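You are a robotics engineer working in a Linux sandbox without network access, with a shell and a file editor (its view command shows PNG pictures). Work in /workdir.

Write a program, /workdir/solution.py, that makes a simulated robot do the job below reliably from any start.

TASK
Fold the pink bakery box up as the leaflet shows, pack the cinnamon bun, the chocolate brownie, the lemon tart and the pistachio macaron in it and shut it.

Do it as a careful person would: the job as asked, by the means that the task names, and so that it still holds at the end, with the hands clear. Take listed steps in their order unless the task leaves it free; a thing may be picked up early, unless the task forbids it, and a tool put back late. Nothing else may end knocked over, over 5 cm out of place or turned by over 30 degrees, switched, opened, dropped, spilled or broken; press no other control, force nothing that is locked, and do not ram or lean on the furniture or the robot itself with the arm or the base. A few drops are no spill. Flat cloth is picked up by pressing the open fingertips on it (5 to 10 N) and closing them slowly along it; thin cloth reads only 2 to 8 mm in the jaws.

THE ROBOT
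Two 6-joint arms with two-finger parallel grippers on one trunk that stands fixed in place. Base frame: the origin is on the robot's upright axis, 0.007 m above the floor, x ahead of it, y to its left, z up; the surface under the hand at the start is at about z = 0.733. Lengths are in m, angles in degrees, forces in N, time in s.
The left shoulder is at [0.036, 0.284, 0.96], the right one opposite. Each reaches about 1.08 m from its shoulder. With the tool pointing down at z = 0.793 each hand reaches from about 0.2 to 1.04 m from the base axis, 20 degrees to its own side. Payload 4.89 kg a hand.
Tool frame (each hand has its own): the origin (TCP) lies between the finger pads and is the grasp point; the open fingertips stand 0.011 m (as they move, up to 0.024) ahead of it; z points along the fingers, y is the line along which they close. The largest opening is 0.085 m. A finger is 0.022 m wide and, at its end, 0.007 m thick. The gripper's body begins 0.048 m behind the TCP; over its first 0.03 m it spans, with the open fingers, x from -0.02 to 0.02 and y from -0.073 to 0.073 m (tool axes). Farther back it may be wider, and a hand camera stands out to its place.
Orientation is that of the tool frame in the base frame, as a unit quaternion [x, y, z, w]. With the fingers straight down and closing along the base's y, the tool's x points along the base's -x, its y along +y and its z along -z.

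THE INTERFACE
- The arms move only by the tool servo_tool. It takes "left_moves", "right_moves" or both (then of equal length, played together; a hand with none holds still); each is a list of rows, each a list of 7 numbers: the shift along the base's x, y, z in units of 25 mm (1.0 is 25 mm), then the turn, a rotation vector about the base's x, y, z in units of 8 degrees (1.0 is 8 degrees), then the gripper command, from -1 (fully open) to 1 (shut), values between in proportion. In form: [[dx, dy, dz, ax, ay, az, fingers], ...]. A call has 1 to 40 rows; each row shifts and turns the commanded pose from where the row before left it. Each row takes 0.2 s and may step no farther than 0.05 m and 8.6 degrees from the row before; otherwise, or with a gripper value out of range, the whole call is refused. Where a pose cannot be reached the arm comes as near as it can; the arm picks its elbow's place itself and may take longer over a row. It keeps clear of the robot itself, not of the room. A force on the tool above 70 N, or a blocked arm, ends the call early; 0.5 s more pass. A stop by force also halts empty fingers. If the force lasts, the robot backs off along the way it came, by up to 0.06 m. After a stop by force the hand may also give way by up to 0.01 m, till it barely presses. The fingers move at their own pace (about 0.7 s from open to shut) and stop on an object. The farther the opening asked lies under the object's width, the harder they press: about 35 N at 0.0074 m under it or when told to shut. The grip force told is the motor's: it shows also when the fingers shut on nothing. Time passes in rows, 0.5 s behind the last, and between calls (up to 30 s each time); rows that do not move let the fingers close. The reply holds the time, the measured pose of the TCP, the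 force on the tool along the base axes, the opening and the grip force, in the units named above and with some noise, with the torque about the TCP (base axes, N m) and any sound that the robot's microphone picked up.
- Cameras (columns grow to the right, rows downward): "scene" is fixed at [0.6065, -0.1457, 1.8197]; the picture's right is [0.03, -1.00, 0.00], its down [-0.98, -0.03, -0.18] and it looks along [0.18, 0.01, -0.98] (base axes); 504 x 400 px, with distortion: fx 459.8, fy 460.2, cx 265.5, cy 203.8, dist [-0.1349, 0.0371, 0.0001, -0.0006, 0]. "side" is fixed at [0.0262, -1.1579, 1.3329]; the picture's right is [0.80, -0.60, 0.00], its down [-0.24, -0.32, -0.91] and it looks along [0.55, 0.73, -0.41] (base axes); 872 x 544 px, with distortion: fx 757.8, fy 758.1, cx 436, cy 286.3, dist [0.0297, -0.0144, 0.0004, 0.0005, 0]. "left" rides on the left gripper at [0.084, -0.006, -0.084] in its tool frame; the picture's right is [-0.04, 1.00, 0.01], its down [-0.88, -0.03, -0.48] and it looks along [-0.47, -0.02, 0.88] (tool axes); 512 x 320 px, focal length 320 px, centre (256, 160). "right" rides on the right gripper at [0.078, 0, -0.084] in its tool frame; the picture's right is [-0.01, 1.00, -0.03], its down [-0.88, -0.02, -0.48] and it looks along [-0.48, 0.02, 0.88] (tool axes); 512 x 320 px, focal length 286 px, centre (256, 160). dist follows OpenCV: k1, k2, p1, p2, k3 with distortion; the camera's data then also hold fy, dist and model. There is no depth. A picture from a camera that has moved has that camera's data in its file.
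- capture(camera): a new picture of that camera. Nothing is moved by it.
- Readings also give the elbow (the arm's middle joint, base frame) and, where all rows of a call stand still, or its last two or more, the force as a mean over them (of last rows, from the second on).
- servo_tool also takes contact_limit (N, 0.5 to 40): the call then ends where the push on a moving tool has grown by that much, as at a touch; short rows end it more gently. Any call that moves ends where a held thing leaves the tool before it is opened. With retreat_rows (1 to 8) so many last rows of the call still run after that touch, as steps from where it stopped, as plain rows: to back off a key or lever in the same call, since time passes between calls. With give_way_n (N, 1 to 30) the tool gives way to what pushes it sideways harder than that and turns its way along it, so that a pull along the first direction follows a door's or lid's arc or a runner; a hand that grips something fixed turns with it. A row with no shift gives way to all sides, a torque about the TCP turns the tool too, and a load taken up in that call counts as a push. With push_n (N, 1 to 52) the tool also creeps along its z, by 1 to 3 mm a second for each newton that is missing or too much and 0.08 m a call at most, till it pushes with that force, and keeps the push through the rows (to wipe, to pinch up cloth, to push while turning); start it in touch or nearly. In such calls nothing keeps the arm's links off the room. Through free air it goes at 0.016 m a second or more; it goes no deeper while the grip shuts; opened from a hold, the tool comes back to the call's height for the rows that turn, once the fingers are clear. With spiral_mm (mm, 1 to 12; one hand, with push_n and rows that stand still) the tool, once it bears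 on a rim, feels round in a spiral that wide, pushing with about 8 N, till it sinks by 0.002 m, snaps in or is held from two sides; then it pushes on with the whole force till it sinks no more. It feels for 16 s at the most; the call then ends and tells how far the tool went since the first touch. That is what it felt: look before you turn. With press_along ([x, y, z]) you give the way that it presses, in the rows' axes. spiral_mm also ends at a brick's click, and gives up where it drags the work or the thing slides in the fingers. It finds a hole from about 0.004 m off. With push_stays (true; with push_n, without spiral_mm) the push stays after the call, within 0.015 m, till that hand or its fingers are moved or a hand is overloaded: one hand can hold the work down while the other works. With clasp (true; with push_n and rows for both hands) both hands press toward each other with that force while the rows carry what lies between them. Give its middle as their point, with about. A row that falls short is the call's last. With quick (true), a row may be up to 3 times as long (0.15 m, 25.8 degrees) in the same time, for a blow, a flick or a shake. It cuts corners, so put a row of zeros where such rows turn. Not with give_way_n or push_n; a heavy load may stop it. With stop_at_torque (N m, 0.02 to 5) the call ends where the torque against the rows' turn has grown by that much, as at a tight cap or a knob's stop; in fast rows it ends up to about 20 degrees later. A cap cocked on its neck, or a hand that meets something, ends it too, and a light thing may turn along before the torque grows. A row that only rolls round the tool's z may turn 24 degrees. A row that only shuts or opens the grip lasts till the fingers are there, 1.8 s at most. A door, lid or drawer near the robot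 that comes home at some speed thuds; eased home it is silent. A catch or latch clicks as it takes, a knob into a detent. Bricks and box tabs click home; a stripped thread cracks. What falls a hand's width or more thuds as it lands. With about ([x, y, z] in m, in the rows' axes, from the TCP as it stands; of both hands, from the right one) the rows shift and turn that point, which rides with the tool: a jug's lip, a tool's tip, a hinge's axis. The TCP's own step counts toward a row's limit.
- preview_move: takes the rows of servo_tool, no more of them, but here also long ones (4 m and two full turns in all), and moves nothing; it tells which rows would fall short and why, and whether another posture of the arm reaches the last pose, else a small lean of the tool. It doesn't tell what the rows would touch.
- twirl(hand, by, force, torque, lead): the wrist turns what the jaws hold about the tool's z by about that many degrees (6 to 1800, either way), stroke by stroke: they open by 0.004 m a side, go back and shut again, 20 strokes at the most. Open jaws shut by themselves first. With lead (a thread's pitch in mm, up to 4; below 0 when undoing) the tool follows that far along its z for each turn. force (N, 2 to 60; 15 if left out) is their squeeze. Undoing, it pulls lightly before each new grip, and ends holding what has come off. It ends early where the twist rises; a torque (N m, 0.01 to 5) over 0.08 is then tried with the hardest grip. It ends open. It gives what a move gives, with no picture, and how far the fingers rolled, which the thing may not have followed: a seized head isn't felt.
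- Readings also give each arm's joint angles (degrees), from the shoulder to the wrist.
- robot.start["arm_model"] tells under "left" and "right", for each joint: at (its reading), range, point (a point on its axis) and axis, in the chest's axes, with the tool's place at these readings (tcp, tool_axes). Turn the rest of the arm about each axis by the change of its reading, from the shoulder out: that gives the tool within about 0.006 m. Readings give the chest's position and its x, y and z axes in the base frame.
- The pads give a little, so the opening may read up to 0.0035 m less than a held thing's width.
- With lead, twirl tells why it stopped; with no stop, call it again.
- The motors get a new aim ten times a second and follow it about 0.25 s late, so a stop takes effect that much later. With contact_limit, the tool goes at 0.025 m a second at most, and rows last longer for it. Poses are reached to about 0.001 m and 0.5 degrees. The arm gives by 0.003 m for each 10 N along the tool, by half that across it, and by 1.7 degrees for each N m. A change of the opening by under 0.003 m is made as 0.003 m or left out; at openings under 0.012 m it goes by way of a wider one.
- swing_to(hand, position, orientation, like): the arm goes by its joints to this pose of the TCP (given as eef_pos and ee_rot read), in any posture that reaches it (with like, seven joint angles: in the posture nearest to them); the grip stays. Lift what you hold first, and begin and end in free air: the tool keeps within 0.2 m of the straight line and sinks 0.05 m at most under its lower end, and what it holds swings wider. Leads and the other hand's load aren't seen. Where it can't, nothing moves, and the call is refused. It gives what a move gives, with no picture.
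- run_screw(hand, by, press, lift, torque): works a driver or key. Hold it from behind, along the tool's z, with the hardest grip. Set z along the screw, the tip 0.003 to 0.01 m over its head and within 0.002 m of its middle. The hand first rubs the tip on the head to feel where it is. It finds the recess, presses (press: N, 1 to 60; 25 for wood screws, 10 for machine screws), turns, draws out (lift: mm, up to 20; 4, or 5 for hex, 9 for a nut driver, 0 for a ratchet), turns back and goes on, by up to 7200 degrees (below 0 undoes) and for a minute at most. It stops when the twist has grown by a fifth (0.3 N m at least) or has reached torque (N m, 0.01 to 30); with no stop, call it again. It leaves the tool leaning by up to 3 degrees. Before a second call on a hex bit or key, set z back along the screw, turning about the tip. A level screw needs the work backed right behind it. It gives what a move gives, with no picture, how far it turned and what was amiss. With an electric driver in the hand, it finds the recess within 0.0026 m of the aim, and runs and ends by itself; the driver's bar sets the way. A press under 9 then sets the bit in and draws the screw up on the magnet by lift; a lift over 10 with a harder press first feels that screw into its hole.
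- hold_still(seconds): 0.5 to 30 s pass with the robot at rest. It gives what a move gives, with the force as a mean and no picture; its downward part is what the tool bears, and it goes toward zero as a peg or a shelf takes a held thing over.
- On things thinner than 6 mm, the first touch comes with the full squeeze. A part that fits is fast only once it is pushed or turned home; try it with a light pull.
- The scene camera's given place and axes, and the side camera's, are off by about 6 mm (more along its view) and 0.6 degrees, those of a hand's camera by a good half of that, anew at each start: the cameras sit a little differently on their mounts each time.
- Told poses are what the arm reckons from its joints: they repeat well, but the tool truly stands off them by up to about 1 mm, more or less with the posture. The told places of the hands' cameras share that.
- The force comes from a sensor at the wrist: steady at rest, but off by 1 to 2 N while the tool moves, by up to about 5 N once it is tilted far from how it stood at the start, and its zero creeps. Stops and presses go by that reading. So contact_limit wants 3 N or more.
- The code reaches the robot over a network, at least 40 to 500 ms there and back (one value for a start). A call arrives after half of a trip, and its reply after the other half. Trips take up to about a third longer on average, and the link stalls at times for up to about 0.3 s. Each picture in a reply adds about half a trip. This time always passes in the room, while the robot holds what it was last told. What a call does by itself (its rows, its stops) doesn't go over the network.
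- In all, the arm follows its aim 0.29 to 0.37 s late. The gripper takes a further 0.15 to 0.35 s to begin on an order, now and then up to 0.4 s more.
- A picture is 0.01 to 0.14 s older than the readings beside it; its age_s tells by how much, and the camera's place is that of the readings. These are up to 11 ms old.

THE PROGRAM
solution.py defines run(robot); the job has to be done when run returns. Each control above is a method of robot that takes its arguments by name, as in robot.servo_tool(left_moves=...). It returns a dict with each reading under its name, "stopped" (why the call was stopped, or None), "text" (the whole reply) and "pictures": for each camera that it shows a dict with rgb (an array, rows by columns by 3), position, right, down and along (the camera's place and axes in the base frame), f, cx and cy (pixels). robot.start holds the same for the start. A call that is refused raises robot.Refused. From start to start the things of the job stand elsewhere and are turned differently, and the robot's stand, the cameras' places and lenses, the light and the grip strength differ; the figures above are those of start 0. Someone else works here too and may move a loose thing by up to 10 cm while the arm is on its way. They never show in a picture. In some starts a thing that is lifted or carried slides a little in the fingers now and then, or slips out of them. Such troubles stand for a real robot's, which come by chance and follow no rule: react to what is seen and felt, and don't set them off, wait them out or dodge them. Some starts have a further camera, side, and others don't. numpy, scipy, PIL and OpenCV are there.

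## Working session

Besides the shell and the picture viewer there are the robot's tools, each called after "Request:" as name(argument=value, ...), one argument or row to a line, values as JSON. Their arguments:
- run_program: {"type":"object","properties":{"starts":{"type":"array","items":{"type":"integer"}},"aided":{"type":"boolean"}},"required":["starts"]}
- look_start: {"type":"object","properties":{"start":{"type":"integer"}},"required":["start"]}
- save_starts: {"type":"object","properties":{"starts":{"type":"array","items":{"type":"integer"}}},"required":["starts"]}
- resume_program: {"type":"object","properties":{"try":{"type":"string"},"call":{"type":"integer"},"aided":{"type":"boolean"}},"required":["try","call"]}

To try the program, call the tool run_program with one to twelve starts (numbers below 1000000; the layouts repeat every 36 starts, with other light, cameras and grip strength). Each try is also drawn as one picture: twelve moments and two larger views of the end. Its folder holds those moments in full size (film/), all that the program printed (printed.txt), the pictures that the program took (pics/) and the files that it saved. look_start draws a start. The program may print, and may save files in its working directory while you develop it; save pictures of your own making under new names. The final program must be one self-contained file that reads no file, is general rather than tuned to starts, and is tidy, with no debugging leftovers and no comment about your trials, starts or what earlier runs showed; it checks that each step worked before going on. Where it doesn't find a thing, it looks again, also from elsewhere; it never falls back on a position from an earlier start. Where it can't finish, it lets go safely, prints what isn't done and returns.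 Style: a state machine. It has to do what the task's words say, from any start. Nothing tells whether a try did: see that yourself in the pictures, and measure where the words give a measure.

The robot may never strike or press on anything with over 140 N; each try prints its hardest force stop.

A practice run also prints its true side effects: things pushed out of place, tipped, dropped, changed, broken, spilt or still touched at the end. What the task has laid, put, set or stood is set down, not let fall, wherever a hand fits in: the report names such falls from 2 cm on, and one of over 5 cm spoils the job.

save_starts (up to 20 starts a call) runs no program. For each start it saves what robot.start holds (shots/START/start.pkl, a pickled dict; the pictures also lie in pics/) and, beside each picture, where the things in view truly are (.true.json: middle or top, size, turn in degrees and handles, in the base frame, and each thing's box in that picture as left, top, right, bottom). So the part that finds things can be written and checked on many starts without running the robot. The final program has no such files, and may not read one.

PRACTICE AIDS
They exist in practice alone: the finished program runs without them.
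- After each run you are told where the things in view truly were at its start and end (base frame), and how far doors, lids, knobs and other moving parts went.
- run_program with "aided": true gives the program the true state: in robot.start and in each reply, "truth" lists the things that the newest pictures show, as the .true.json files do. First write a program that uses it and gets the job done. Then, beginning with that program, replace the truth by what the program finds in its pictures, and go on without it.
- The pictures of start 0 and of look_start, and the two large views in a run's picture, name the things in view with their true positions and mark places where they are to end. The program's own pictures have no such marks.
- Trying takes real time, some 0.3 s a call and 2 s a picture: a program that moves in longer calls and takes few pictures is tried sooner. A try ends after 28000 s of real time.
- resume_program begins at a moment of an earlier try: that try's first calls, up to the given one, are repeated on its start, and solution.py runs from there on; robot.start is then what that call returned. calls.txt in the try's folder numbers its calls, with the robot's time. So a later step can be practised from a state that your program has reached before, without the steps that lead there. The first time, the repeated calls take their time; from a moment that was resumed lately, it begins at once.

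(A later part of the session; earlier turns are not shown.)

Request:
run_program(
  starts=[7,8,10,11,12,13,14,15,16,17,18,19],
  aided=true,
)

```text
start 7: the program ran to its end; ended at 1161 s after 476 calls; force stops 0; side effects: none; picture: runs/049_start7/film.png
truly, at the start (base frame, m): pink bakery box middle [0.768, -0.24, 0.739], turned 178.0 degrees; cinnamon bun middle [0.712, 0.034, 0.763], turned -24.0 degrees; pink bakery box inside top [0.768, -0.242, 0.74], turned 178.0 degrees; chocolate brownie middle [0.854, 0.089, 0.761], turned 89.0 degrees; lemon tart middle [0.918, 0.153, 0.759], turned -53.0 degrees; pistachio macaron middle [0.786, 0.133, 0.762], turned -69.0 degrees; dish cloth middle [0.884, 0.56, 0.899], its own corners [[0.814, 0.637, 0.898], [0.814, 0.633, 0.9], [0.965, 0.619, 0.9], [0.964, 0.62, 0.898]], 52% lying open; pink bakery box right side middle [0.655, -0.236, 0.739], turned to 0.0 degrees (shut 90.0, open 0.0); pink bakery box right back ear middle [0.651, -0.353, 0.739], turned to 0.0 degrees (shut 90.0, open 0.0); pink bakery box right front ear middle [0.66, -0.118, 0.739], turned to -0.0 degrees (shut 90.0, open 0.0); pink bakery box back wall middle [0.764, -0.359, 0.739], turned to -0.0 degrees (shut 90.0, open 0.0); pink bakery box front wall middle [0.773, -0.122, 0.739], turned to -0.0 degrees (shut 90.0, open 0.0); pink bakery box wall top middle [0.774, -0.092, 0.739], turned to -0.0 degrees (shut 90.0, open 0.0); pink bakery box inner wall middle [0.776, -0.063, 0.739], turned to -0.0 degrees (shut 90.0, open 0.0); pink bakery box right lid wing middle [0.656, -0.471, 0.739], turned to 0.0 degrees (shut 90.0, open 0.0); walnut serving board middle [0.823, 0.104, 0.743], turned 103.0 degrees
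truly, at the end (base frame, m): pink bakery box middle [0.737, -0.195, 0.739], turned 175.0 degrees; cinnamon bun middle [0.767, -0.235, 0.754], turned -24.0 degrees; pink bakery box inside top [0.737, -0.196, 0.74], turned 175.0 degrees; chocolate brownie middle [0.706, -0.154, 0.753], turned 130.0 degrees; lemon tart middle [0.777, -0.162, 0.751], turned -53.0 degrees; pistachio macaron middle [0.702, -0.225, 0.753], turned 21.0 degrees; pink bakery box right back ear middle [0.672, -0.277, 0.765], turned to 89.5 degrees (shut 90.0, open 0.0)
truly, parts that move: pink bakery box right side turns from 90 (shut) to 0 (open) degrees: 0 at the start, 0 to 134.7 on the way, 90.3 at the end; pink bakery box right back ear turns from 90 (shut) to 0 (open) degrees: 0 at the start, -1.4 to 165.8 on the way, 89.5 at the end; pink bakery box right front ear turns from 90 (shut) to 0 (open) degrees: -0 at the start, -1.4 to 156.3 on the way, 89.6 at the end; pink bakery box back wall turns from 90 (shut) to 0 (open) degrees: -0 at the start, -1 to 89.8 on the way, 87.7 at the end; pink bakery box front wall turns from 90 (shut) to 0 (open) degrees: -0 at the start, -0 to 90.3 on the way, 89.5 at the end; pink bakery box wall top turns from 90 (shut) to 0 (open) degrees: -0 at the start, -0.2 to 83.7 on the way, 81.4 at the end; pink bakery box inner wall turns from 90 (shut) to 0 (open) degrees: -0 at the start, -0 to 116.1 on the way, 97.7 at the end; pink bakery box right lid wing turns from 90 (shut) to 0 (open) degrees: 0 at the start, 0 to 161 on the way, 95.4 at the end
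The box is folded, packed and shut.

start 8: the program ran to its end; ended at 1146 s after 470 calls; force stops 0; side effects: none; picture: runs/049_start8/film.png
truly, at the start (base frame, m): pink bakery box middle [0.777, -0.174, 0.748], turned 176.0 degrees; cinnamon bun middle [0.703, 0.125, 0.773], turned 132.0 degrees; pink bakery box inside top [0.777, -0.176, 0.749], turned 176.0 degrees; chocolate brownie middle [0.769, 0.133, 0.771], turned -67.0 degrees; lemon tart middle [0.864, 0.119, 0.768], turned 158.0 degrees; pistachio macaron middle [0.929, 0.175, 0.773], turned 90.0 degrees; pink bakery box right back ear middle [0.656, -0.283, 0.748], turned to 0.0 degrees (shut 90.0, open 0.0); pink bakery box right side middle [0.664, -0.165, 0.748], turned to 0.0 degrees (shut 90.0, open 0.0); pink bakery box back wall middle [0.768, -0.292, 0.748], turned to -0.0 degrees (shut 90.0, open 0.0); pink bakery box right lid wing middle [0.657, -0.4, 0.748], turned to 0.0 degrees (shut 90.0, open 0.0); pink bakery box right front ear middle [0.673, -0.048, 0.748], turned to -0.0 degrees (shut 90.0, open 0.0); pink bakery box lid middle [0.76, -0.404, 0.748], turned to 0.0 degrees (shut 90.0, open 0.0); walnut serving board middle [0.813, 0.134, 0.752], turned -86.0 degrees; pink bakery box front wall middle [0.786, -0.056, 0.748], turned to -0.0 degrees (shut 90.0, open 0.0); pink bakery box left back ear middle [0.881, -0.3, 0.748], turned to 0.0 degrees (shut 90.0, open 0.0); pink bakery box left side middle [0.89, -0.182, 0.748], turned to 0.0 degrees (shut 90.0, open 0.0)
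truly, at the end (base frame, m): pink bakery box middle [0.752, -0.166, 0.748], turned 177.0 degrees; cinnamon bun middle [0.715, -0.199, 0.764], turned 132.0 degrees; pink bakery box inside top [0.752, -0.168, 0.749], turned 177.0 degrees; chocolate brownie middle [0.721, -0.126, 0.762], turned -48.0 degrees; lemon tart middle [0.783, -0.202, 0.759], turned 158.0 degrees; pistachio macaron middle [0.788, -0.129, 0.763], turned 90.0 degrees
truly, parts that move: pink bakery box right back ear turns from 90 (shut) to 0 (open) degrees: 0 at the start, 0 to 164.8 on the way, 89.6 at the end; pink bakery box right side turns from 90 (shut) to 0 (open) degrees: 0 at the start, 0 to 134.1 on the way, 90 at the end; pink bakery box back wall turns from 90 (shut) to 0 (open) degrees: -0 at the start, -1.1 to 89.3 on the way, 87.6 at the end; pink bakery box right lid wing turns from 90 (shut) to 0 (open) degrees: 0 at the start, 0 to 155 on the way, 92 at the end; pink bakery box right front ear turns from 90 (shut) to 0 (open) degrees: -0 at the start, -0 to 156.6 on the way, 89.6 at the end; pink bakery box lid turns from 90 (shut) to 0 (open) degrees: 0 at the start, -1.5 to 92.3 on the way, 92.3 at the end; pink bakery box front wall turns from 90 (shut) to 0 (open) degrees: -0 at the start, -0 to 90.4 on the way, 89.6 at the end; pink bakery box left back ear turns from 90 (shut) to 0 (open) degrees: 0 at the start, -0.1 to 160.1 on the way, 90.6 at the end
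Could not crease the far wing: the fold stands at 87 degrees instead of 100.
The box is folded, packed and shut.

start 10: the program ran to its end; ended at 1396 s after 560 calls; force stops 0; side effects: bake bun broken; picture: runs/049_start10/film.png
truly, at the start (base frame, m): pink bakery box middle [0.766, -0.24, 0.749], turned -172.0 degrees; cinnamon bun middle [1.0, 0.057, 0.774], turned -141.0 degrees; pink bakery box inside top [0.766, -0.242, 0.75], turned -172.0 degrees; chocolate brownie middle [0.795, 0.056, 0.77], turned -91.0 degrees; lemon tart middle [0.849, 0.101, 0.769], turned -142.0 degrees; pistachio macaron middle [0.896, 0.001, 0.772], turned 18.0 degrees; pink bakery box right back ear middle [0.67, -0.372, 0.749], turned to 0.0 degrees (shut 90.0, open 0.0); pink bakery box right lid wing middle [0.696, -0.487, 0.749], turned to 0.0 degrees (shut 90.0, open 0.0); pink bakery box back wall middle [0.782, -0.358, 0.749], turned to -0.0 degrees (shut 90.0, open 0.0); pink bakery box right side middle [0.653, -0.256, 0.749], turned to 0.0 degrees (shut 90.0, open 0.0); pink bakery box lid middle [0.797, -0.47, 0.749], turned to 0.0 degrees (shut 90.0, open 0.0); pink bakery box inner wall middle [0.741, -0.065, 0.749], turned to -0.0 degrees (shut 90.0, open 0.0); pink bakery box left back ear middle [0.894, -0.341, 0.749], turned to 0.0 degrees (shut 90.0, open 0.0); pink bakery box lid flap middle [0.812, -0.577, 0.749], turned to 0.0 degrees (shut 90.0, open 0.0); pink bakery box wall top middle [0.745, -0.094, 0.749], turned to -0.0 degrees (shut 90.0, open 0.0); pink bakery box right front ear middle [0.637, -0.14, 0.749], turned to -0.0 degrees (shut 90.0, open 0.0)
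truly, at the end (base frame, m): pink bakery box middle [0.749, -0.177, 0.749], turned 174.0 degrees; cinnamon bun middle [0.719, -0.135, 0.765], turned -141.0 degrees; pink bakery box inside top [0.749, -0.178, 0.75], turned 174.0 degrees; chocolate brownie middle [0.785, -0.145, 0.762], turned -141.0 degrees; lemon tart middle [0.712, -0.21, 0.76], turned -142.0 degrees; pistachio macaron middle [0.778, -0.217, 0.764], turned 18.0 degrees
truly, parts that move: pink bakery box right back ear turns from 90 (shut) to 0 (open) degrees: 0 at the start, 0 to 164.8 on the way, 89.7 at the end; pink bakery box right lid wing turns from 90 (shut) to 0 (open) degrees: 0 at the start, 0 to 156.9 on the way, 93.1 at the end; pink bakery box back wall turns from 90 (shut) to 0 (open) degrees: -0 at the start, -1.5 to 90.5 on the way, 87.7 at the end; pink bakery box right side turns from 90 (shut) to 0 (open) degrees: 0 at the start, 0 to 134.1 on the way, 89.3 at the end; pink bakery box lid turns from 90 (shut) to 0 (open) degrees: 0 at the start, -1.5 to 92.7 on the way, 92.7 at the end; pink bakery box inner wall turns from 90 (shut) to 0 (open) degrees: -0 at the start, -0 to 117.1 on the way, 98.9 at the end; pink bakery box left back ear turns from 90 (shut) to 0 (open) degrees: 0 at the start, -2.1 to 162.4 on the way, 92.1 at the end; pink bakery box lid flap turns from 90 (shut) to 0 (open) degrees: 0 at the start, 0 to 98.9 on the way, 87.1 at the end
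Could not crease the far wing: the fold stands at 85 degrees instead of 100.
Could not pick the pastry up: the cinnamon bun is not between the jaws.
The box is folded, packed and shut.

start 11: the program ran to its end; ended at 1083 s after 440 calls; force stops 0; side effects: none; picture: runs/049_start11/film.png
truly, at the start (base frame, m): pink bakery box middle [0.793, -0.158, 0.75], turned -174.0 degrees; cinnamon bun middle [0.838, 0.108, 0.775], turned 138.0 degrees; pink bakery box inside top [0.793, -0.159, 0.752], turned -174.0 degrees; chocolate brownie middle [0.772, 0.149, 0.773], turned -129.0 degrees; lemon tart middle [0.687, 0.128, 0.772], turned -82.0 degrees; pistachio macaron middle [0.884, 0.158, 0.774], turned -123.0 degrees; dish cloth middle [0.773, 0.61, 0.91], its own corners [[0.69, 0.672, 0.91], [0.691, 0.668, 0.911], [0.841, 0.682, 0.911], [0.84, 0.684, 0.91]], 52% lying open; pink bakery box right side middle [0.681, -0.169, 0.75], turned to 0.0 degrees (shut 90.0, open 0.0); pink bakery box right back ear middle [0.693, -0.286, 0.75], turned to 0.0 degrees (shut 90.0, open 0.0); pink bakery box right front ear middle [0.669, -0.052, 0.75], turned to -0.0 degrees (shut 90.0, open 0.0); pink bakery box back wall middle [0.805, -0.275, 0.75], turned to -0.0 degrees (shut 90.0, open 0.0); walnut serving board middle [0.803, 0.143, 0.755], turned -97.0 degrees; pink bakery box right lid wing middle [0.714, -0.402, 0.75], turned to 0.0 degrees (shut 90.0, open 0.0); pink bakery box front wall middle [0.782, -0.04, 0.75], turned to -0.0 degrees (shut 90.0, open 0.0); pink bakery box wall top middle [0.779, -0.01, 0.75], turned to -0.0 degrees (shut 90.0, open 0.0); pink bakery box lid middle [0.816, -0.388, 0.75], turned to 0.0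 degrees (shut 90.0, open 0.0)
truly, at the end (base frame, m): pink bakery box middle [0.769, -0.133, 0.75], turned 170.0 degrees; cinnamon bun middle [0.729, -0.16, 0.765], turned 153.0 degrees; pink bakery box inside top [0.769, -0.134, 0.752], turned 170.0 degrees; chocolate brownie middle [0.81, -0.099, 0.764], turned -129.0 degrees; lemon tart middle [0.795, -0.17, 0.762], turned -83.0 degrees; pistachio macaron middle [0.741, -0.088, 0.764], turned -93.0 degrees
truly, parts that move: pink bakery box right side turns from 90 (shut) to 0 (open) degrees: 0 at the start, 0 to 134.7 on the way, 89.4 at the end; pink bakery box right back ear turns from 90 (shut) to 0 (open) degrees: 0 at the start, -0.9 to 163.5 on the way, 89.6 at the end; pink bakery box right front ear turns from 90 (shut) to 0 (open) degrees: -0 at the start, -0.9 to 157.2 on the way, 89.6 at the end; pink bakery box back wall turns from 90 (shut) to 0 (open) degrees: -0 at the start, -1 to 90.5 on the way, 87.7 at the end; pink bakery box right lid wing turns from 90 (shut) to 0 (open) degrees: 0 at the start, 0 to 162.5 on the way, 96.3 at the end; pink bakery box front wall turns from 90 (shut) to 0 (open) degrees: -0 at the start, -0 to 90.5 on the way, 89.5 at the end; pink bakery box wall top turns from 90 (shut) to 0 (open) degrees: -0 at the start, -0.2 to 84.6 on the way, 82.8 at the end; pink bakery box lid turns from 90 (shut) to 0 (open) degrees: 0 at the start, -1.5 to 93 on the way, 93 at the end
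The box is folded, packed and shut.

start 12: the program ran to its end; ended at 1124 s after 463 calls; force stops 0; side effects: none; picture: runs/049_start12/film.png
truly, at the start (base frame, m): pink bakery box middle [0.81, -0.258, 0.738], turned 175.0 degrees; cinnamon bun middle [0.719, 0.021, 0.763], turned 77.0 degrees; pink bakery box inside top [0.81, -0.26, 0.74], turned 175.0 degrees; chocolate brownie middle [0.765, 0.064, 0.761], turned -36.0 degrees; lemon tart middle [0.835, 0.083, 0.759], turned 119.0 degrees; pistachio macaron middle [0.891, 0.148, 0.763], turned 41.0 degrees; dish cloth middle [0.799, 0.518, 0.898], its own corners [[0.717, 0.581, 0.898], [0.718, 0.578, 0.899], [0.869, 0.589, 0.899], [0.868, 0.591, 0.898]], 52% lying open; pink bakery box right side middle [0.698, -0.248, 0.738], turned to 0.0 degrees (shut 90.0, open 0.0); pink bakery box right back ear middle [0.687, -0.365, 0.738], turned to 0.0 degrees (shut 90.0, open 0.0); walnut serving board middle [0.799, 0.069, 0.743], turned -66.0 degrees; pink bakery box right front ear middle [0.709, -0.131, 0.738], turned to -0.0 degrees (shut 90.0, open 0.0); pink bakery box right lid wing middle [0.687, -0.482, 0.738], turned to 0.0 degrees (shut 90.0, open 0.0); pink bakery box back wall middle [0.8, -0.376, 0.738], turned to -0.0 degrees (shut 90.0, open 0.0); pink bakery box front wall middle [0.821, -0.14, 0.738], turned to -0.0 degrees (shut 90.0, open 0.0); pink bakery box lid middle [0.79, -0.488, 0.738], turned to 0.0 degrees (shut 90.0, open 0.0); pink bakery box wall top middle [0.824, -0.11, 0.738], turned to -0.0 degrees (shut 90.0, open 0.0)
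truly, at the end (base frame, m): pink bakery box middle [0.764, -0.236, 0.738], turned 174.0 degrees; cinnamon bun middle [0.728, -0.27, 0.753], turned 79.0 degrees; pink bakery box inside top [0.763, -0.238, 0.74], turned 174.0 degrees; chocolate brownie middle [0.734, -0.198, 0.751], turned -50.0 degrees; lemon tart middle [0.795, -0.279, 0.75], turned 103.0 degrees; pistachio macaron middle [0.803, -0.202, 0.753], turned 27.0 degrees; egg cup middle [0.553, 0.599, 0.756], turned -95.0 degrees; pink bakery box right back ear middle [0.697, -0.318, 0.765], turned to 89.7 degrees (shut 90.0, open 0.0)
truly, parts that move: pink bakery box right side turns from 90 (shut) to 0 (open) degrees: 0 at the start, 0 to 133.7 on the way, 89.4 at the end; pink bakery box right back ear turns from 90 (shut) to 0 (open) degrees: 0 at the start, 0 to 163.8 on the way, 89.7 at the end; pink bakery box right front ear turns from 90 (shut) to 0 (open) degrees: -0 at the start, -0 to 155.3 on the way, 89.6 at the end; pink bakery box right lid wing turns from 90 (shut) to 0 (open) degrees: 0 at the start, 0 to 162.6 on the way, 96.5 at the end; pink bakery box back wall turns from 90 (shut) to 0 (open) degrees: -0 at the start, -0.6 to 90.4 on the way, 87.7 at the end; pink bakery box front wall turns from 90 (shut) to 0 (open) degrees: -0 at the start, -0 to 90.5 on the way, 89.6 at the end; pink bakery box lid turns from 90 (shut) to 0 (open) degrees: 0 at the start, -1.5 to 93 on the way, 93 at the end; pink bakery box wall top turns from 90 (shut) to 0 (open) degrees: -0 at the start, -0.2 to 80.4 on the way, 78.1 at the end
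The box is folded, packed and shut.

start 13: the program ran to its end; ended at 1108 s after 452 calls; force stops 0; side effects: none; picture: runs/049_start13/film.png
truly, at the start (base frame, m): pink bakery box middle [0.8, -0.003, 0.741], turned -164.0 degrees; cinnamon bun middle [0.725, 0.315, 0.763], turned 109.0 degrees; pink bakery box inside top [0.801, -0.005, 0.742], turned -164.0 degrees; chocolate brownie middle [0.699, 0.246, 0.762], turned 65.0 degrees; lemon tart middle [0.815, 0.265, 0.762], turned -66.0 degrees; pistachio macaron middle [0.872, 0.332, 0.764], turned -106.0 degrees; pink bakery box right back ear middle [0.725, -0.148, 0.741], turned to 0.0 degrees (shut 90.0, open 0.0); pink bakery box right side middle [0.691, -0.035, 0.741], turned to 0.0 degrees (shut 90.0, open 0.0); pink bakery box right lid wing middle [0.767, -0.258, 0.741], turned to 0.0 degrees (shut 90.0, open 0.0); pink bakery box back wall middle [0.833, -0.117, 0.741], turned to -0.0 degrees (shut 90.0, open 0.0); pink bakery box right front ear middle [0.659, 0.078, 0.741], turned to -0.0 degrees (shut 90.0, open 0.0); pink bakery box lid middle [0.865, -0.225, 0.741], turned to 0.0 degrees (shut 90.0, open 0.0); pink bakery box front wall middle [0.767, 0.11, 0.741], turned to -0.0 degrees (shut 90.0, open 0.0); walnut serving board middle [0.781, 0.292, 0.745], turned -71.0 degrees; pink bakery box wall top middle [0.758, 0.139, 0.741], turned to -0.0 degrees (shut 90.0, open 0.0); pink bakery box left back ear middle [0.942, -0.084, 0.741], turned to 0.0 degrees (shut 90.0, open 0.0)
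truly, at the end (base frame, m): pink bakery box middle [0.779, -0.056, 0.741], turned 169.0 degrees; cinnamon bun middle [0.753, -0.006, 0.755], turned 109.0 degrees; pink bakery box inside top [0.779, -0.057, 0.742], turned 169.0 degrees; chocolate brownie middle [0.819, -0.025, 0.754], turned 49.0 degrees; lemon tart middle [0.739, -0.083, 0.753], turned -65.0 degrees; pistachio macaron middle [0.804, -0.093, 0.756], turned -106.0 degrees
truly, parts that move: pink bakery box right back ear turns from 90 (shut) to 0 (open) degrees: 0 at the start, 0 to 163.6 on the way, 89.7 at the end; pink bakery box right side turns from 90 (shut) to 0 (open) degrees: 0 at the start, 0 to 133.3 on the way, 89.4 at the end; pink bakery box right lid wing turns from 90 (shut) to 0 (open) degrees: 0 at the start, 0 to 165.2 on the way, 97.8 at the end; pink bakery box back wall turns from 90 (shut) to 0 (open) degrees: -0 at the start, -1 to 90.4 on the way, 87.7 at the end; pink bakery box right front ear turns from 90 (shut) to 0 (open) degrees: -0 at the start, -0 to 153.8 on the way, 89.6 at the end; pink bakery box lid turns from 90 (shut) to 0 (open) degrees: 0 at the start, -1.5 to 93 on the way, 93 at the end; pink bakery box front wall turns from 90 (shut) to 0 (open) degrees: -0 at the start, -0 to 90.4 on the way, 89.6 at the end; pink bakery box wall top turns from 90 (shut) to 0 (open) degrees: -0 at the start, -0.2 to 82.4 on the way, 79 at the end
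The box is folded, packed and shut.

start 14: the program ran to its end; ended at 1084 s after 455 calls; force stops 0; side effects: none; picture: runs/049_start14/film.png
truly, at the start (base frame, m): pink bakery box middle [0.773, -0.161, 0.732], turned 159.0 degrees; cinnamon bun middle [0.962, 0.145, 0.758], turned 51.0 degrees; pink bakery box inside top [0.773, -0.163, 0.733], turned 159.0 degrees; chocolate brownie middle [0.841, 0.166, 0.755], turned 40.0 degrees; lemon tart middle [0.763, 0.165, 0.754], turned 161.0 degrees; pistachio macaron middle [0.887, 0.124, 0.755], turned -30.0 degrees; pink bakery box right back ear middle [0.625, -0.229, 0.732], turned to 0.0 degrees (shut 90.0, open 0.0); pink bakery box right side middle [0.668, -0.12, 0.732], turned to 0.0 degrees (shut 90.0, open 0.0); pink bakery box right lid wing middle [0.592, -0.342, 0.732], turned to 0.0 degrees (shut 90.0, open 0.0); pink bakery box back wall middle [0.73, -0.271, 0.732], turned to -0.0 degrees (shut 90.0, open 0.0); pink bakery box right front ear middle [0.711, -0.011, 0.732], turned to -0.0 degrees (shut 90.0, open 0.0); pink bakery box lid middle [0.689, -0.377, 0.732], turned to 0.0 degrees (shut 90.0, open 0.0); pink bakery box front wall middle [0.816, -0.051, 0.732], turned to -0.0 degrees (shut 90.0, open 0.0)
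truly, at the end (base frame, m): pink bakery box middle [0.783, -0.146, 0.732], turned 169.0 degrees; cinnamon bun middle [0.806, -0.182, 0.748], turned 56.0 degrees; pink bakery box inside top [0.783, -0.148, 0.733], turned 169.0 degrees; chocolate brownie middle [0.76, -0.104, 0.746], turned 20.0 degrees; lemon tart middle [0.749, -0.174, 0.744], turned 161.0 degrees; pistachio macaron middle [0.823, -0.116, 0.745], turned 30.0 degrees
truly, parts that move: pink bakery box right back ear turns from 90 (shut) to 0 (open) degrees: 0 at the start, 0 to 163.4 on the way, 89.6 at the end; pink bakery box right side turns from 90 (shut) to 0 (open) degrees: 0 at the start, 0 to 132.1 on the way, 89.4 at the end; pink bakery box right lid wing turns from 90 (shut) to 0 (open) degrees: 0 at the start, 0 to 160 on the way, 94.7 at the end; pink bakery box back wall turns from 90 (shut) to 0 (open) degrees: -0 at the start, -1 to 89.5 on the way, 87.7 at the end; pink bakery box right front ear turns from 90 (shut) to 0 (open) degrees: -0 at the start, -0 to 155 on the way, 89.6 at the end; pink bakery box lid turns from 90 (shut) to 0 (open) degrees: 0 at the start, -1.5 to 92.8 on the way, 92.8 at the end; pink bakery box front wall turns from 90 (shut) to 0 (open) degrees: -0 at the start, -0 to 90.3 on the way, 89.5 at the end; pink bakery box lid flap turns from 90 (shut) to 0 (open) degrees: 0 at the start, 0 to 100.1 on the way, 87 at the end
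The box is folded, packed and shut.

start 15: the program ran to its end; ended at 1077 s after 452 calls; force stops 0; side effects: none; picture: runs/049_start15/film.png
truly, at the start (base frame, m): pink bakery box middle [0.759, -0.264, 0.736], turned 173.0 degrees; cinnamon bun middle [0.817, 0.0, 0.76], turned -44.0 degrees; pink bakery box inside top [0.759, -0.265, 0.738], turned 173.0 degrees; chocolate brownie middle [0.754, 0.068, 0.758], turned -10.0 degrees; lemon tart middle [0.681, 0.048, 0.756], turned -81.0 degrees; pistachio macaron middle [0.884, 0.04, 0.76], turned 122.0 degrees; pink bakery box right back ear middle [0.634, -0.368, 0.736], turned to 0.0 degrees (shut 90.0, open 0.0); pink bakery box right side middle [0.647, -0.251, 0.736], turned to 0.0 degrees (shut 90.0, open 0.0); pink bakery box back wall middle [0.746, -0.381, 0.736], turned to -0.0 degrees (shut 90.0, open 0.0); pink bakery box right lid wing middle [0.631, -0.485, 0.736], turned to 0.0 degrees (shut 90.0, open 0.0); pink bakery box lid middle [0.733, -0.493, 0.736], turned to 0.0 degrees (shut 90.0, open 0.0); pink bakery box right front ear middle [0.66, -0.134, 0.736], turned to -0.0 degrees (shut 90.0, open 0.0); pink bakery box front wall middle [0.773, -0.146, 0.736], turned to -0.0 degrees (shut 90.0, open 0.0); pink bakery box left back ear middle [0.858, -0.393, 0.736], turned to 0.0 degrees (shut 90.0, open 0.0); pink bakery box left side middle [0.872, -0.277, 0.736], turned to 0.0 degrees (shut 90.0, open 0.0); pink bakery box wall top middle [0.776, -0.117, 0.736], turned to -0.0 degrees (shut 90.0, open 0.0)
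truly, at the end (base frame, m): pink bakery box middle [0.727, -0.219, 0.736], turned 177.0 degrees; cinnamon bun middle [0.693, -0.252, 0.751], turned -44.0 degrees; pink bakery box inside top [0.727, -0.22, 0.738], turned 177.0 degrees; chocolate brownie middle [0.695, -0.179, 0.75], turned 42.0 degrees; lemon tart middle [0.763, -0.258, 0.748], turned -81.0 degrees; pistachio macaron middle [0.767, -0.182, 0.752], turned 107.0 degrees; pink bakery box right back ear middle [0.664, -0.304, 0.763], turned to 89.6 degrees (shut 90.0, open 0.0)
truly, parts that move: pink bakery box right back ear turns from 90 (shut) to 0 (open) degrees: 0 at the start, 0 to 163 on the way, 89.6 at the end; pink bakery box right side turns from 90 (shut) to 0 (open) degrees: 0 at the start, 0 to 133.8 on the way, 89.2 at the end; pink bakery box back wall turns from 90 (shut) to 0 (open) degrees: -0 at the start, -0.4 to 90.1 on the way, 87.6 at the end; pink bakery box right lid wing turns from 90 (shut) to 0 (open) degrees: 0 at the start, 0 to 159.7 on the way, 94.6 at the end; pink bakery box lid turns from 90 (shut) to 0 (open) degrees: 0 at the start, -1.5 to 92.1 on the way, 92.1 at the end; pink bakery box right front ear turns from 90 (shut) to 0 (open) degrees: -0 at the start, -0.1 to 155.5 on the way, 89.6 at the end; pink bakery box front wall turns from 90 (shut) to 0 (open) degrees: -0 at the start, -0 to 90.4 on the way, 89.6 at the end; pink bakery box left back ear turns from 90 (shut) to 0 (open) degrees: 0 at the start, -2 to 163.5 on the way, 93.2 at the end
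The box is folded, packed and shut.

start 16: the program ran to its end; ended at 1176 s after 489 calls; force stops 0; side effects: none; picture: runs/049_start16/film.png
truly, at the start (base frame, m): pink bakery box middle [0.797, -0.192, 0.741], turned 180.0 degrees; cinnamon bun middle [0.954, 0.101, 0.765], turned 141.0 degrees; pink bakery box inside top [0.797, -0.193, 0.742], turned 180.0 degrees; chocolate brownie middle [0.792, 0.121, 0.762], turned -132.0 degrees; lemon tart middle [0.726, 0.08, 0.761], turned -51.0 degrees; pistachio macaron middle [0.899, 0.06, 0.764], turned 92.0 degrees; pink bakery box right back ear middle [0.683, -0.309, 0.741], turned to 0.0 degrees (shut 90.0, open 0.0); pink bakery box right lid wing middle [0.693, -0.426, 0.741], turned to 0.0 degrees (shut 90.0, open 0.0); pink bakery box back wall middle [0.796, -0.31, 0.741], turned to -0.0 degrees (shut 90.0, open 0.0); pink bakery box lid middle [0.796, -0.423, 0.741], turned to 0.0 degrees (shut 90.0, open 0.0); pink bakery box right side middle [0.683, -0.191, 0.741], turned to 0.0 degrees (shut 90.0, open 0.0); pink bakery box lid flap middle [0.796, -0.531, 0.741], turned to 0.0 degrees (shut 90.0, open 0.0); pink bakery box left lid wing middle [0.899, -0.427, 0.741], turned to 0.0 degrees (shut 90.0, open 0.0); pink bakery box left back ear middle [0.909, -0.31, 0.741], turned to 0.0 degrees (shut 90.0, open 0.0); pink bakery box left side middle [0.91, -0.192, 0.741], turned to 0.0 degrees (shut 90.0, open 0.0); walnut serving board middle [0.851, 0.096, 0.745], turned -89.0 degrees
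truly, at the end (base frame, m): pink bakery box middle [0.757, -0.16, 0.741], turned 177.0 degrees; cinnamon bun middle [0.725, -0.122, 0.756], turned 171.0 degrees; pink bakery box inside top [0.756, -0.162, 0.742], turned 177.0 degrees; chocolate brownie middle [0.79, -0.195, 0.754], turned -124.0 degrees; lemon tart middle [0.723, -0.193, 0.752], turned -50.0 degrees; pistachio macaron middle [0.792, -0.124, 0.755], turned 93.0 degrees
truly, parts that move: pink bakery box right back ear turns from 90 (shut) to 0 (open) degrees: 0 at the start, -0.9 to 164.6 on the way, 89.5 at the end; pink bakery box right lid wing turns from 90 (shut) to 0 (open) degrees: 0 at the start, 0 to 168.1 on the way, 99.8 at the end; pink bakery box back wall turns from 90 (shut) to 0 (open) degrees: -0 at the start, -0.7 to 90.5 on the way, 87.7 at the end; pink bakery box lid turns from 90 (shut) to 0 (open) degrees: 0 at the start, -1.4 to 92.8 on the way, 92.8 at the end; pink bakery box right side turns from 90 (shut) to 0 (open) degrees: 0 at the start, 0 to 134.7 on the way, 90.4 at the end; pink bakery box lid flap turns from 90 (shut) to 0 (open) degrees: 0 at the start, 0 to 103.8 on the way, 87 at the end; pink bakery box left lid wing turns from 90 (shut) to 0 (open) degrees: 0 at the start, 0 to 154.8 on the way, 91.5 at the end; pink bakery box left back ear turns from 90 (shut) to 0 (open) degrees: 0 at the start, -1.7 to 164.9 on the way, 92 at the end
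Could not crease the near wing: the fold stands at 88 degrees instead of 100.
The box is folded, packed and shut.

start 17: the program ran to its end; ended at 1054 s after 337 calls; force stops 0; side effects: none; picture: runs/049_start17/film.png
truly, at the start (base frame, m): pink bakery box middle [0.758, -0.191, 0.732], turned 173.0 degrees; cinnamon bun middle [0.622, 0.155, 0.759], turned 42.0 degrees; pink bakery box inside top [0.758, -0.192, 0.734], turned 173.0 degrees; chocolate brownie middle [0.718, 0.156, 0.756], turned -91.0 degrees; lemon tart middle [0.781, 0.13, 0.755], turned 11.0 degrees; pistachio macaron middle [0.853, 0.13, 0.757], turned 37.0 degrees; walnut serving board middle [0.747, 0.143, 0.737], turned -98.0 degrees; pink bakery box right back ear middle [0.632, -0.294, 0.732], turned to 0.0 degrees (shut 90.0, open 0.0); dish cloth middle [0.813, 0.593, 0.892], its own corners [[0.736, 0.664, 0.892], [0.737, 0.66, 0.894], [0.888, 0.658, 0.893], [0.888, 0.659, 0.892]], 52% lying open; pink bakery box right side middle [0.646, -0.177, 0.732], turned to 0.0 degrees (shut 90.0, open 0.0); pink bakery box right lid wing middle [0.628, -0.411, 0.732], turned to 0.0 degrees (shut 90.0, open 0.0); pink bakery box back wall middle [0.744, -0.308, 0.732], turned to -0.0 degrees (shut 90.0, open 0.0); pink bakery box lid middle [0.731, -0.42, 0.732], turned to 0.0 degrees (shut 90.0, open 0.0); pink bakery box right front ear middle [0.66, -0.06, 0.732], turned to -0.0 degrees (shut 90.0, open 0.0); pink bakery box inner wall middle [0.78, -0.014, 0.732], turned to -0.0 degrees (shut 90.0, open 0.0); pink bakery box front wall middle [0.773, -0.073, 0.732], turned to -0.0 degrees (shut 90.0, open 0.0)
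truly, at the end (base frame, m): pink bakery box middle [0.729, -0.194, 0.732], turned 179.0 degrees; cinnamon bun middle [0.622, 0.155, 0.759], turned 42.0 degrees; pink bakery box inside top [0.729, -0.196, 0.734], turned 179.0 degrees; chocolate brownie middle [0.718, 0.156, 0.756], turned -91.0 degrees; lemon tart middle [0.781, 0.13, 0.755], turned 11.0 degrees; pistachio macaron middle [0.853, 0.13, 0.757], turned 37.0 degrees; pink bakery box right lid wing middle [0.645, -0.425, 0.764], turned to 93.0 degrees (shut 90.0, open 0.0); pink bakery box lid flap middle [0.725, -0.524, 0.768], turned to 48.7 degrees (shut 90.0, open 0.0); pink bakery box lid middle [0.726, -0.425, 0.743], turned to 2.1 degrees (shut 90.0, open 0.0); pink bakery box right back ear middle [0.671, -0.278, 0.759], turned to 96.9 degrees (shut 90.0, open 0.0)
truly, parts that move: pink bakery box right back ear turns from 90 (shut) to 0 (open) degrees: 0 at the start, -0.6 to 164.5 on the way, 96.9 at the end; pink bakery box right side turns from 90 (shut) to 0 (open) degrees: 0 at the start, 0 to 134.5 on the way, 90.3 at the end; pink bakery box right lid wing turns from 90 (shut) to 0 (open) degrees: 0 at the start, 0 to 157.1 on the way, 93 at the end; pink bakery box back wall turns from 90 (shut) to 0 (open) degrees: -0 at the start, -1 to 5.1 on the way, 3 at the end; pink bakery box lid turns from 90 (shut) to 0 (open) degrees: 0 at the start, -1.5 to 17.1 on the way, 2.1 at the end; pink bakery box right front ear turns from 90 (shut) to 0 (open) degrees: -0 at the start, -0.6 to 156 on the way, 89.6 at the end; pink bakery box inner wall turns from 90 (shut) to 0 (open) degrees: -0 at the start, -0 to 116.3 on the way, 99.8 at the end; pink bakery box front wall turns from 90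 (shut) to 0 (open) degrees: -0 at the start, -0 to 90.5 on the way, 89.6 at the end
Could not crease the far wing: the fold stands at 34 degrees instead of 100.
Could not crease the far wing: the fold stands at 32 degrees instead of 100.
Could not crease the far wing: the fold stands at 70 degrees instead of 100.
Could not crease the far wing: the fold stands at 82 degrees instead of 100.
Not done: crease the far wing, raise the lid, find the pastries, choose a pastry, pick the pastry up, pack the pastry, check the contents, lower the lid, shut the lid.

start 18: the program ran to its end; ended at 1084 s after 439 calls; force stops 0; side effects: none; picture: runs/049_start18/film.png
truly, at the start (base frame, m): pink bakery box middle [0.833, -0.083, 0.733], turned -164.0 degrees; cinnamon bun middle [0.816, 0.256, 0.757], turned -37.0 degrees; pink bakery box inside top [0.834, -0.085, 0.734], turned -164.0 degrees; chocolate brownie middle [0.941, 0.288, 0.755], turned 114.0 degrees; lemon tart middle [0.754, 0.206, 0.752], turned -3.0 degrees; pistachio macaron middle [0.879, 0.211, 0.756], turned 48.0 degrees; walnut serving board middle [0.841, 0.245, 0.737], turned -79.0 degrees; pink bakery box right side middle [0.725, -0.115, 0.733], turned to 0.0 degrees (shut 90.0, open 0.0); pink bakery box right front ear middle [0.692, -0.002, 0.733], turned to -0.0 degrees (shut 90.0, open 0.0); pink bakery box inner wall middle [0.784, 0.087, 0.733], turned to -0.0 degrees (shut 90.0, open 0.0); pink bakery box right back ear middle [0.758, -0.228, 0.733], turned to 0.0 degrees (shut 90.0, open 0.0); pink bakery box wall top middle [0.792, 0.059, 0.733], turned to -0.0 degrees (shut 90.0, open 0.0); pink bakery box front wall middle [0.8, 0.03, 0.733], turned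 to -0.0 degrees (shut 90.0, open 0.0); pink bakery box right lid wing middle [0.8, -0.337, 0.733], turned to 0.0 degrees (shut 90.0, open 0.0); pink bakery box left front ear middle [0.909, 0.061, 0.733], turned to -0.0 degrees (shut 90.0, open 0.0); pink bakery box back wall middle [0.866, -0.197, 0.733], turned to -0.0 degrees (shut 90.0, open 0.0)
truly, at the end (base frame, m): pink bakery box middle [0.812, -0.055, 0.733], turned 164.0 degrees; cinnamon bun middle [0.771, -0.08, 0.748], turned -36.0 degrees; pink bakery box inside top [0.811, -0.057, 0.734], turned 164.0 degrees; chocolate brownie middle [0.792, -0.011, 0.747], turned -151.0 degrees; lemon tart middle [0.856, -0.028, 0.744], turned -3.0 degrees; pistachio macaron middle [0.831, -0.098, 0.747], turned 48.0 degrees
truly, parts that move: pink bakery box right side turns from 90 (shut) to 0 (open) degrees: 0 at the start, -0.1 to 133.9 on the way, 89.3 at the end; pink bakery box right front ear turns from 90 (shut) to 0 (open) degrees: -0 at the start, -0 to 156.3 on the way, 89.6 at the end; pink bakery box inner wall turns from 90 (shut) to 0 (open) degrees: -0 at the start, -0 to 115.4 on the way, 99 at the end; pink bakery box right back ear turns from 90 (shut) to 0 (open) degrees: 0 at the start, 0 to 163.5 on the way, 89.7 at the end; pink bakery box wall top turns from 90 (shut) to 0 (open) degrees: -0 at the start, -0.3 to 82.3 on the way, 80.1 at the end; pink bakery box front wall turns from 90 (shut) to 0 (open) degrees: -0 at the start, -0.1 to 90.3 on the way, 89.5 at the end; pink bakery box right lid wing turns from 90 (shut) to 0 (open) degrees: 0 at the start, 0 to 159.1 on the way, 94.4 at the end; pink bakery box left front ear turns from 90 (shut) to 0 (open) degrees: -0 at the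 start, -0.8 to 155.9 on the way, 89.6 at the end
The box is folded, packed and shut.

start 19: the program ran to its end; ended at 1201 s after 453 calls; force stops 0; side effects: none; picture: runs/049_start19/film.png
truly, at the start (base frame, m): pink bakery box middle [0.804, -0.229, 0.739], turned 179.0 degrees; cinnamon bun middle [0.738, 0.053, 0.763], turned -171.0 degrees; pink bakery box inside top [0.804, -0.231, 0.74], turned 179.0 degrees; chocolate brownie middle [0.796, 0.09, 0.762], turned 111.0 degrees; lemon tart middle [0.877, 0.056, 0.761], turned -109.0 degrees; pistachio macaron middle [0.913, 0.123, 0.763], turned 44.0 degrees; pink bakery box right back ear middle [0.69, -0.345, 0.739], turned to 0.0 degrees (shut 90.0, open 0.0); pink bakery box right side middle [0.691, -0.227, 0.739], turned to 0.0 degrees (shut 90.0, open 0.0); walnut serving board middle [0.836, 0.077, 0.743], turned -76.0 degrees; pink bakery box right lid wing middle [0.698, -0.462, 0.739], turned to 0.0 degrees (shut 90.0, open 0.0); pink bakery box right front ear middle [0.693, -0.11, 0.739], turned to -0.0 degrees (shut 90.0, open 0.0); dish cloth middle [0.785, 0.544, 0.899], its own corners [[0.701, 0.605, 0.898], [0.702, 0.602, 0.9], [0.853, 0.617, 0.899], [0.852, 0.618, 0.898]], 52% lying open; pink bakery box back wall middle [0.803, -0.347, 0.739], turned to -0.0 degrees (shut 90.0, open 0.0); pink bakery box inner wall middle [0.807, -0.051, 0.739], turned to -0.0 degrees (shut 90.0, open 0.0); pink bakery box wall top middle [0.807, -0.081, 0.739], turned to -0.0 degrees (shut 90.0, open 0.0); pink bakery box lid middle [0.801, -0.46, 0.739], turned to 0.0 degrees (shut 90.0, open 0.0)
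truly, at the end (base frame, m): pink bakery box middle [0.792, -0.225, 0.739], turned 172.0 degrees; cinnamon bun middle [0.82, -0.261, 0.753], turned 160.0 degrees; pink bakery box inside top [0.792, -0.226, 0.74], turned 172.0 degrees; chocolate brownie middle [0.754, -0.256, 0.752], turned 111.0 degrees; lemon tart middle [0.765, -0.181, 0.751], turned -64.0 degrees; pistachio macaron middle [0.832, -0.193, 0.753], turned 29.0 degrees
truly, parts that move: pink bakery box right back ear turns from 90 (shut) to 0 (open) degrees: 0 at the start, -1.3 to 165 on the way, 89.5 at the end; pink bakery box right side turns from 90 (shut) to 0 (open) degrees: 0 at the start, 0 to 135 on the way, 90.3 at the end; pink bakery box right lid wing turns from 90 (shut) to 0 (open) degrees: 0 at the start, 0 to 164.3 on the way, 97.5 at the end; pink bakery box right front ear turns from 90 (shut) to 0 (open) degrees: -0 at the start, -1.3 to 158.1 on the way, 89.6 at the end; pink bakery box back wall turns from 90 (shut) to 0 (open) degrees: -0 at the start, -1.1 to 90.4 on the way, 87.7 at the end; pink bakery box inner wall turns from 90 (shut) to 0 (open) degrees: -0 at the start, -0 to 115.5 on the way, 99 at the end; pink bakery box wall top turns from 90 (shut) to 0 (open) degrees: -0 at the start, -0.1 to 82.2 on the way, 80.1 at the end; pink bakery box lid turns from 90 (shut) to 0 (open) degrees: 0 at the start, -1.5 to 92.8 on the way, 92.8 at the end
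The box is folded, packed and shut.
```

```bash
cd /workdir; dev/cs.py | sed 's/ bun([^>]*>/>/'
```

```text
--- 049_start7 80 80 86 88 84 85 29 97 98~90 b40 45 47 49 b0 96 95 b38 |bun r12 m15 .68(-2,-1) g43/2.2 |mac r12 m14 .95(2,-2) g46/3.1 |tar l22 m13 .88(-1,1) g44/2.9 |bro r22 m12 .85(1,-1) g42/3.0 <shut_lid#456 ~97 [1,-2,1 0 0] RBE90 BW88 LID93 LBE92 FLAP87> err3@turn_far_front_ear
--- 049_start8 80 80 84 86 84 86 28 95 98 b38 44 47 49 b1 92 <crease_far_wing#263 ~87 FAILED the fold stands at 87 degrees instead of 100 [1,-1,1 0 0] LW87> 100 b41 |tar l-12 m15 .82(0,1) g51/2.5 |bun l0 m15 .74(1,2) g46/1.3 |mac l22 m13 .79(-2,-2) g49/3.8 |bro r22 m12 .78(0,2) g43/2.0 <shut_lid#450 ~98 [2,-5,1 0 0] RBE90 BW88 LID92 LBE91 FLAP87> err5@lock_front
--- 049_start10 80 81 86 88 84 85 31 96 98 b38 46 41 52 b0 94 <crease_far_wing#270 ~85 FAILED the fold stands at 85 degrees instead of 100 [2,-2,1 0 0] LW84> 102 b40 |mac l-12 m15 .71(-4,1) g45/1.8 |tar l0 m14 .83(-2,1) g46/3.7 |bro l30 m13 .83(-1,1) g40/2.2 |bun r38 m2 .63(-2,-1) <pick_pastry_up#426 FAILED the cinnamon bun is not between the jaws g72/0.0> |bun l30 m1 .74(-1,2) g36/3.3 <shut_lid#540 ~94 [2,0,1 0 0] RBE90 BW88 LID93 IW99 LBE92 FLAP87 bun(-33,38,18) brownie(34,35,15) tart(-31,-37,13) macaron(35,-37,17)> err5@lock_front
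--- 049_start11 80 81 86 87 84 86 30 96 97 b40 45 46 50 b2 97 91 b40 |tar l-12 m15 .83(1,-3) g52/1.9 |bun l0 m14 .81(2,0) g44/3.1 |bro l30 m13 .84(-1,-1) g39/3.6 |mac l12 m9 .91(-1,-2) g48/1.6 <shut_lid#420 ~96 [1,-2,0 0 0] RBE90 BW88 LID93 LBE93 FLAP87> err3@square_near_back_ear
--- 049_start12 80 80 86 86 84 85 31 94 97 b40 45 52 52 b1 97 96 b40 |tar r12 m15 .70(-1,-1) g44/2.9 |bun r0 m15 .76(2,0) g44/2.4 |bro r22 m12 .83(1,0) g40/2.7 |mac r30 m9 .85(1,-2) g44/5.1 <shut_lid#443 ~97 [2,-1,0 -1 0] RBE90 BW88 LID93 FLAP87> err5@turn_far_front_ear
--- 049_start13 79 81 86 87 83 84 29 96 97 b38 47 48 52 b1 99 98 b41 |tar l12 m15 .80(0,0) g49/3.0 |mac l-12 m15 .77(2,-1) g46/3.2 |bro l30 m13 .83(-2,0) g41/2.2 |bun l-12 m10 .47(3,-7) g41/4.2 <shut_lid#432 ~96 [2,-3,0 0 0] RBE90 BW88 LID93 LBE92 FLAP87> err5@raise_lid
--- 049_start14 78 80 86 86 84 84 30 96 97 b37 52 46 49 b1 96 93 b38 |bun l-12 m15 .75(2,-4) g46/3.0 |tar l0 m14 .84(-4,-1) g48/2.1 |mac l-12 m9 .77(-1,-2) g46/2.2 |bro l12 m7 .84(-4,-2) g40/3.5 <shut_lid#435 ~99 [2,-4,1 -1 0] RBE90 BW88 LID93 FLAP87 LBE91> err4@turn_far_front_ear
--- 049_start15 80 80 86 87 84 84 30 97 97 b36 56 56 50 b0 95 96 b37 |tar r12 m15 .83(-3,1) g46/3.5 |bun r0 m15 .62(0,1) g44/3.1 |mac r22 m12 .81(-2,-2) g49/3.0 |bro r22 m12 .83(0,-1) g41/3.8 <shut_lid#432 ~96 [1,-2,0 0 0] RBE90 BW88 LID92 LBE93 FLAP88> err4@lock_front
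--- 049_start16 80 80 86 88 86 86 29 98 98 b38 43 46 51 b0 <crease_near_wing#249 ~88 FAILED the fold stands at 88 degrees instead of 100 [-1,-2,0 0 0] RW87> 101 92 b38 |tar r12 m15 .56(-1,4) g42/2.4 |bro l-12 m14 .66(0,0) g41/2.2 |mac l22 m13 .85(-1,1) g48/2.7 |bun l-12 m7 .78(1,0) g44/3.4 <shut_lid#469 ~98 RBE90 BW88 LID93 FLAP87 LBE92> err9@raise_lid
--- 049_start17 80 80 85 87 84 86 31 96 98 b38 49 33 50 b0 94 <crease_far_wing#256 ~34 FAILED the fold stands at 34 degrees instead of 100 [0,-1,1 -1 0] LW28> <crease_far_wing#276 ~32 FAILED the fold stands at 32 degrees instead of 100 [0,-1,1 0 0]> <crease_far_wing#298 ~70 FAILED the fold stands at 70 degrees instead of 100 [1,-2,0 0 0] IW99 WT82 LW70> <crease_far_wing#320 ~82 FAILED the fold stands at 82 degrees instead of 100 [0,-2,0 0 0] BW5 LW82> err3@turn_far_front_ear
--- 049_start18 80 80 86 86 85 85 30 95 97 b39 43 53 50 b1 95 96 b38 |mac l-12 m15 .84(1,-1) g44/3.0 |bun l0 m15 .79(-1,-1) g48/3.0 |tar l22 m13 .81(0,0) g47/4.0 |bro l-12 m9 .87(1,1) g42/2.0 <shut_lid#419 ~94 [1,2,1 0 0] RBE90 BW88 LID93 LBE89 FLAP87> err3@turn_far_front_ear
--- 049_start19 80 81 86 88 85 87 30 96 98 b40 55 58 50 b1 98 98 b42 |bun r12 m15 .61(-3,0) g44/1.4 |bro r0 m14 .87(2,2) g41/3.1 |tar r22 m13 .83(0,-2) g50/2.1 |mac r30 m4 .85(0,-2) g47/2.2 <shut_lid#433 ~95 [1,-1,1 0 0] RBE90 BW88 LID93 FLAP87> err5@raise_lid
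```

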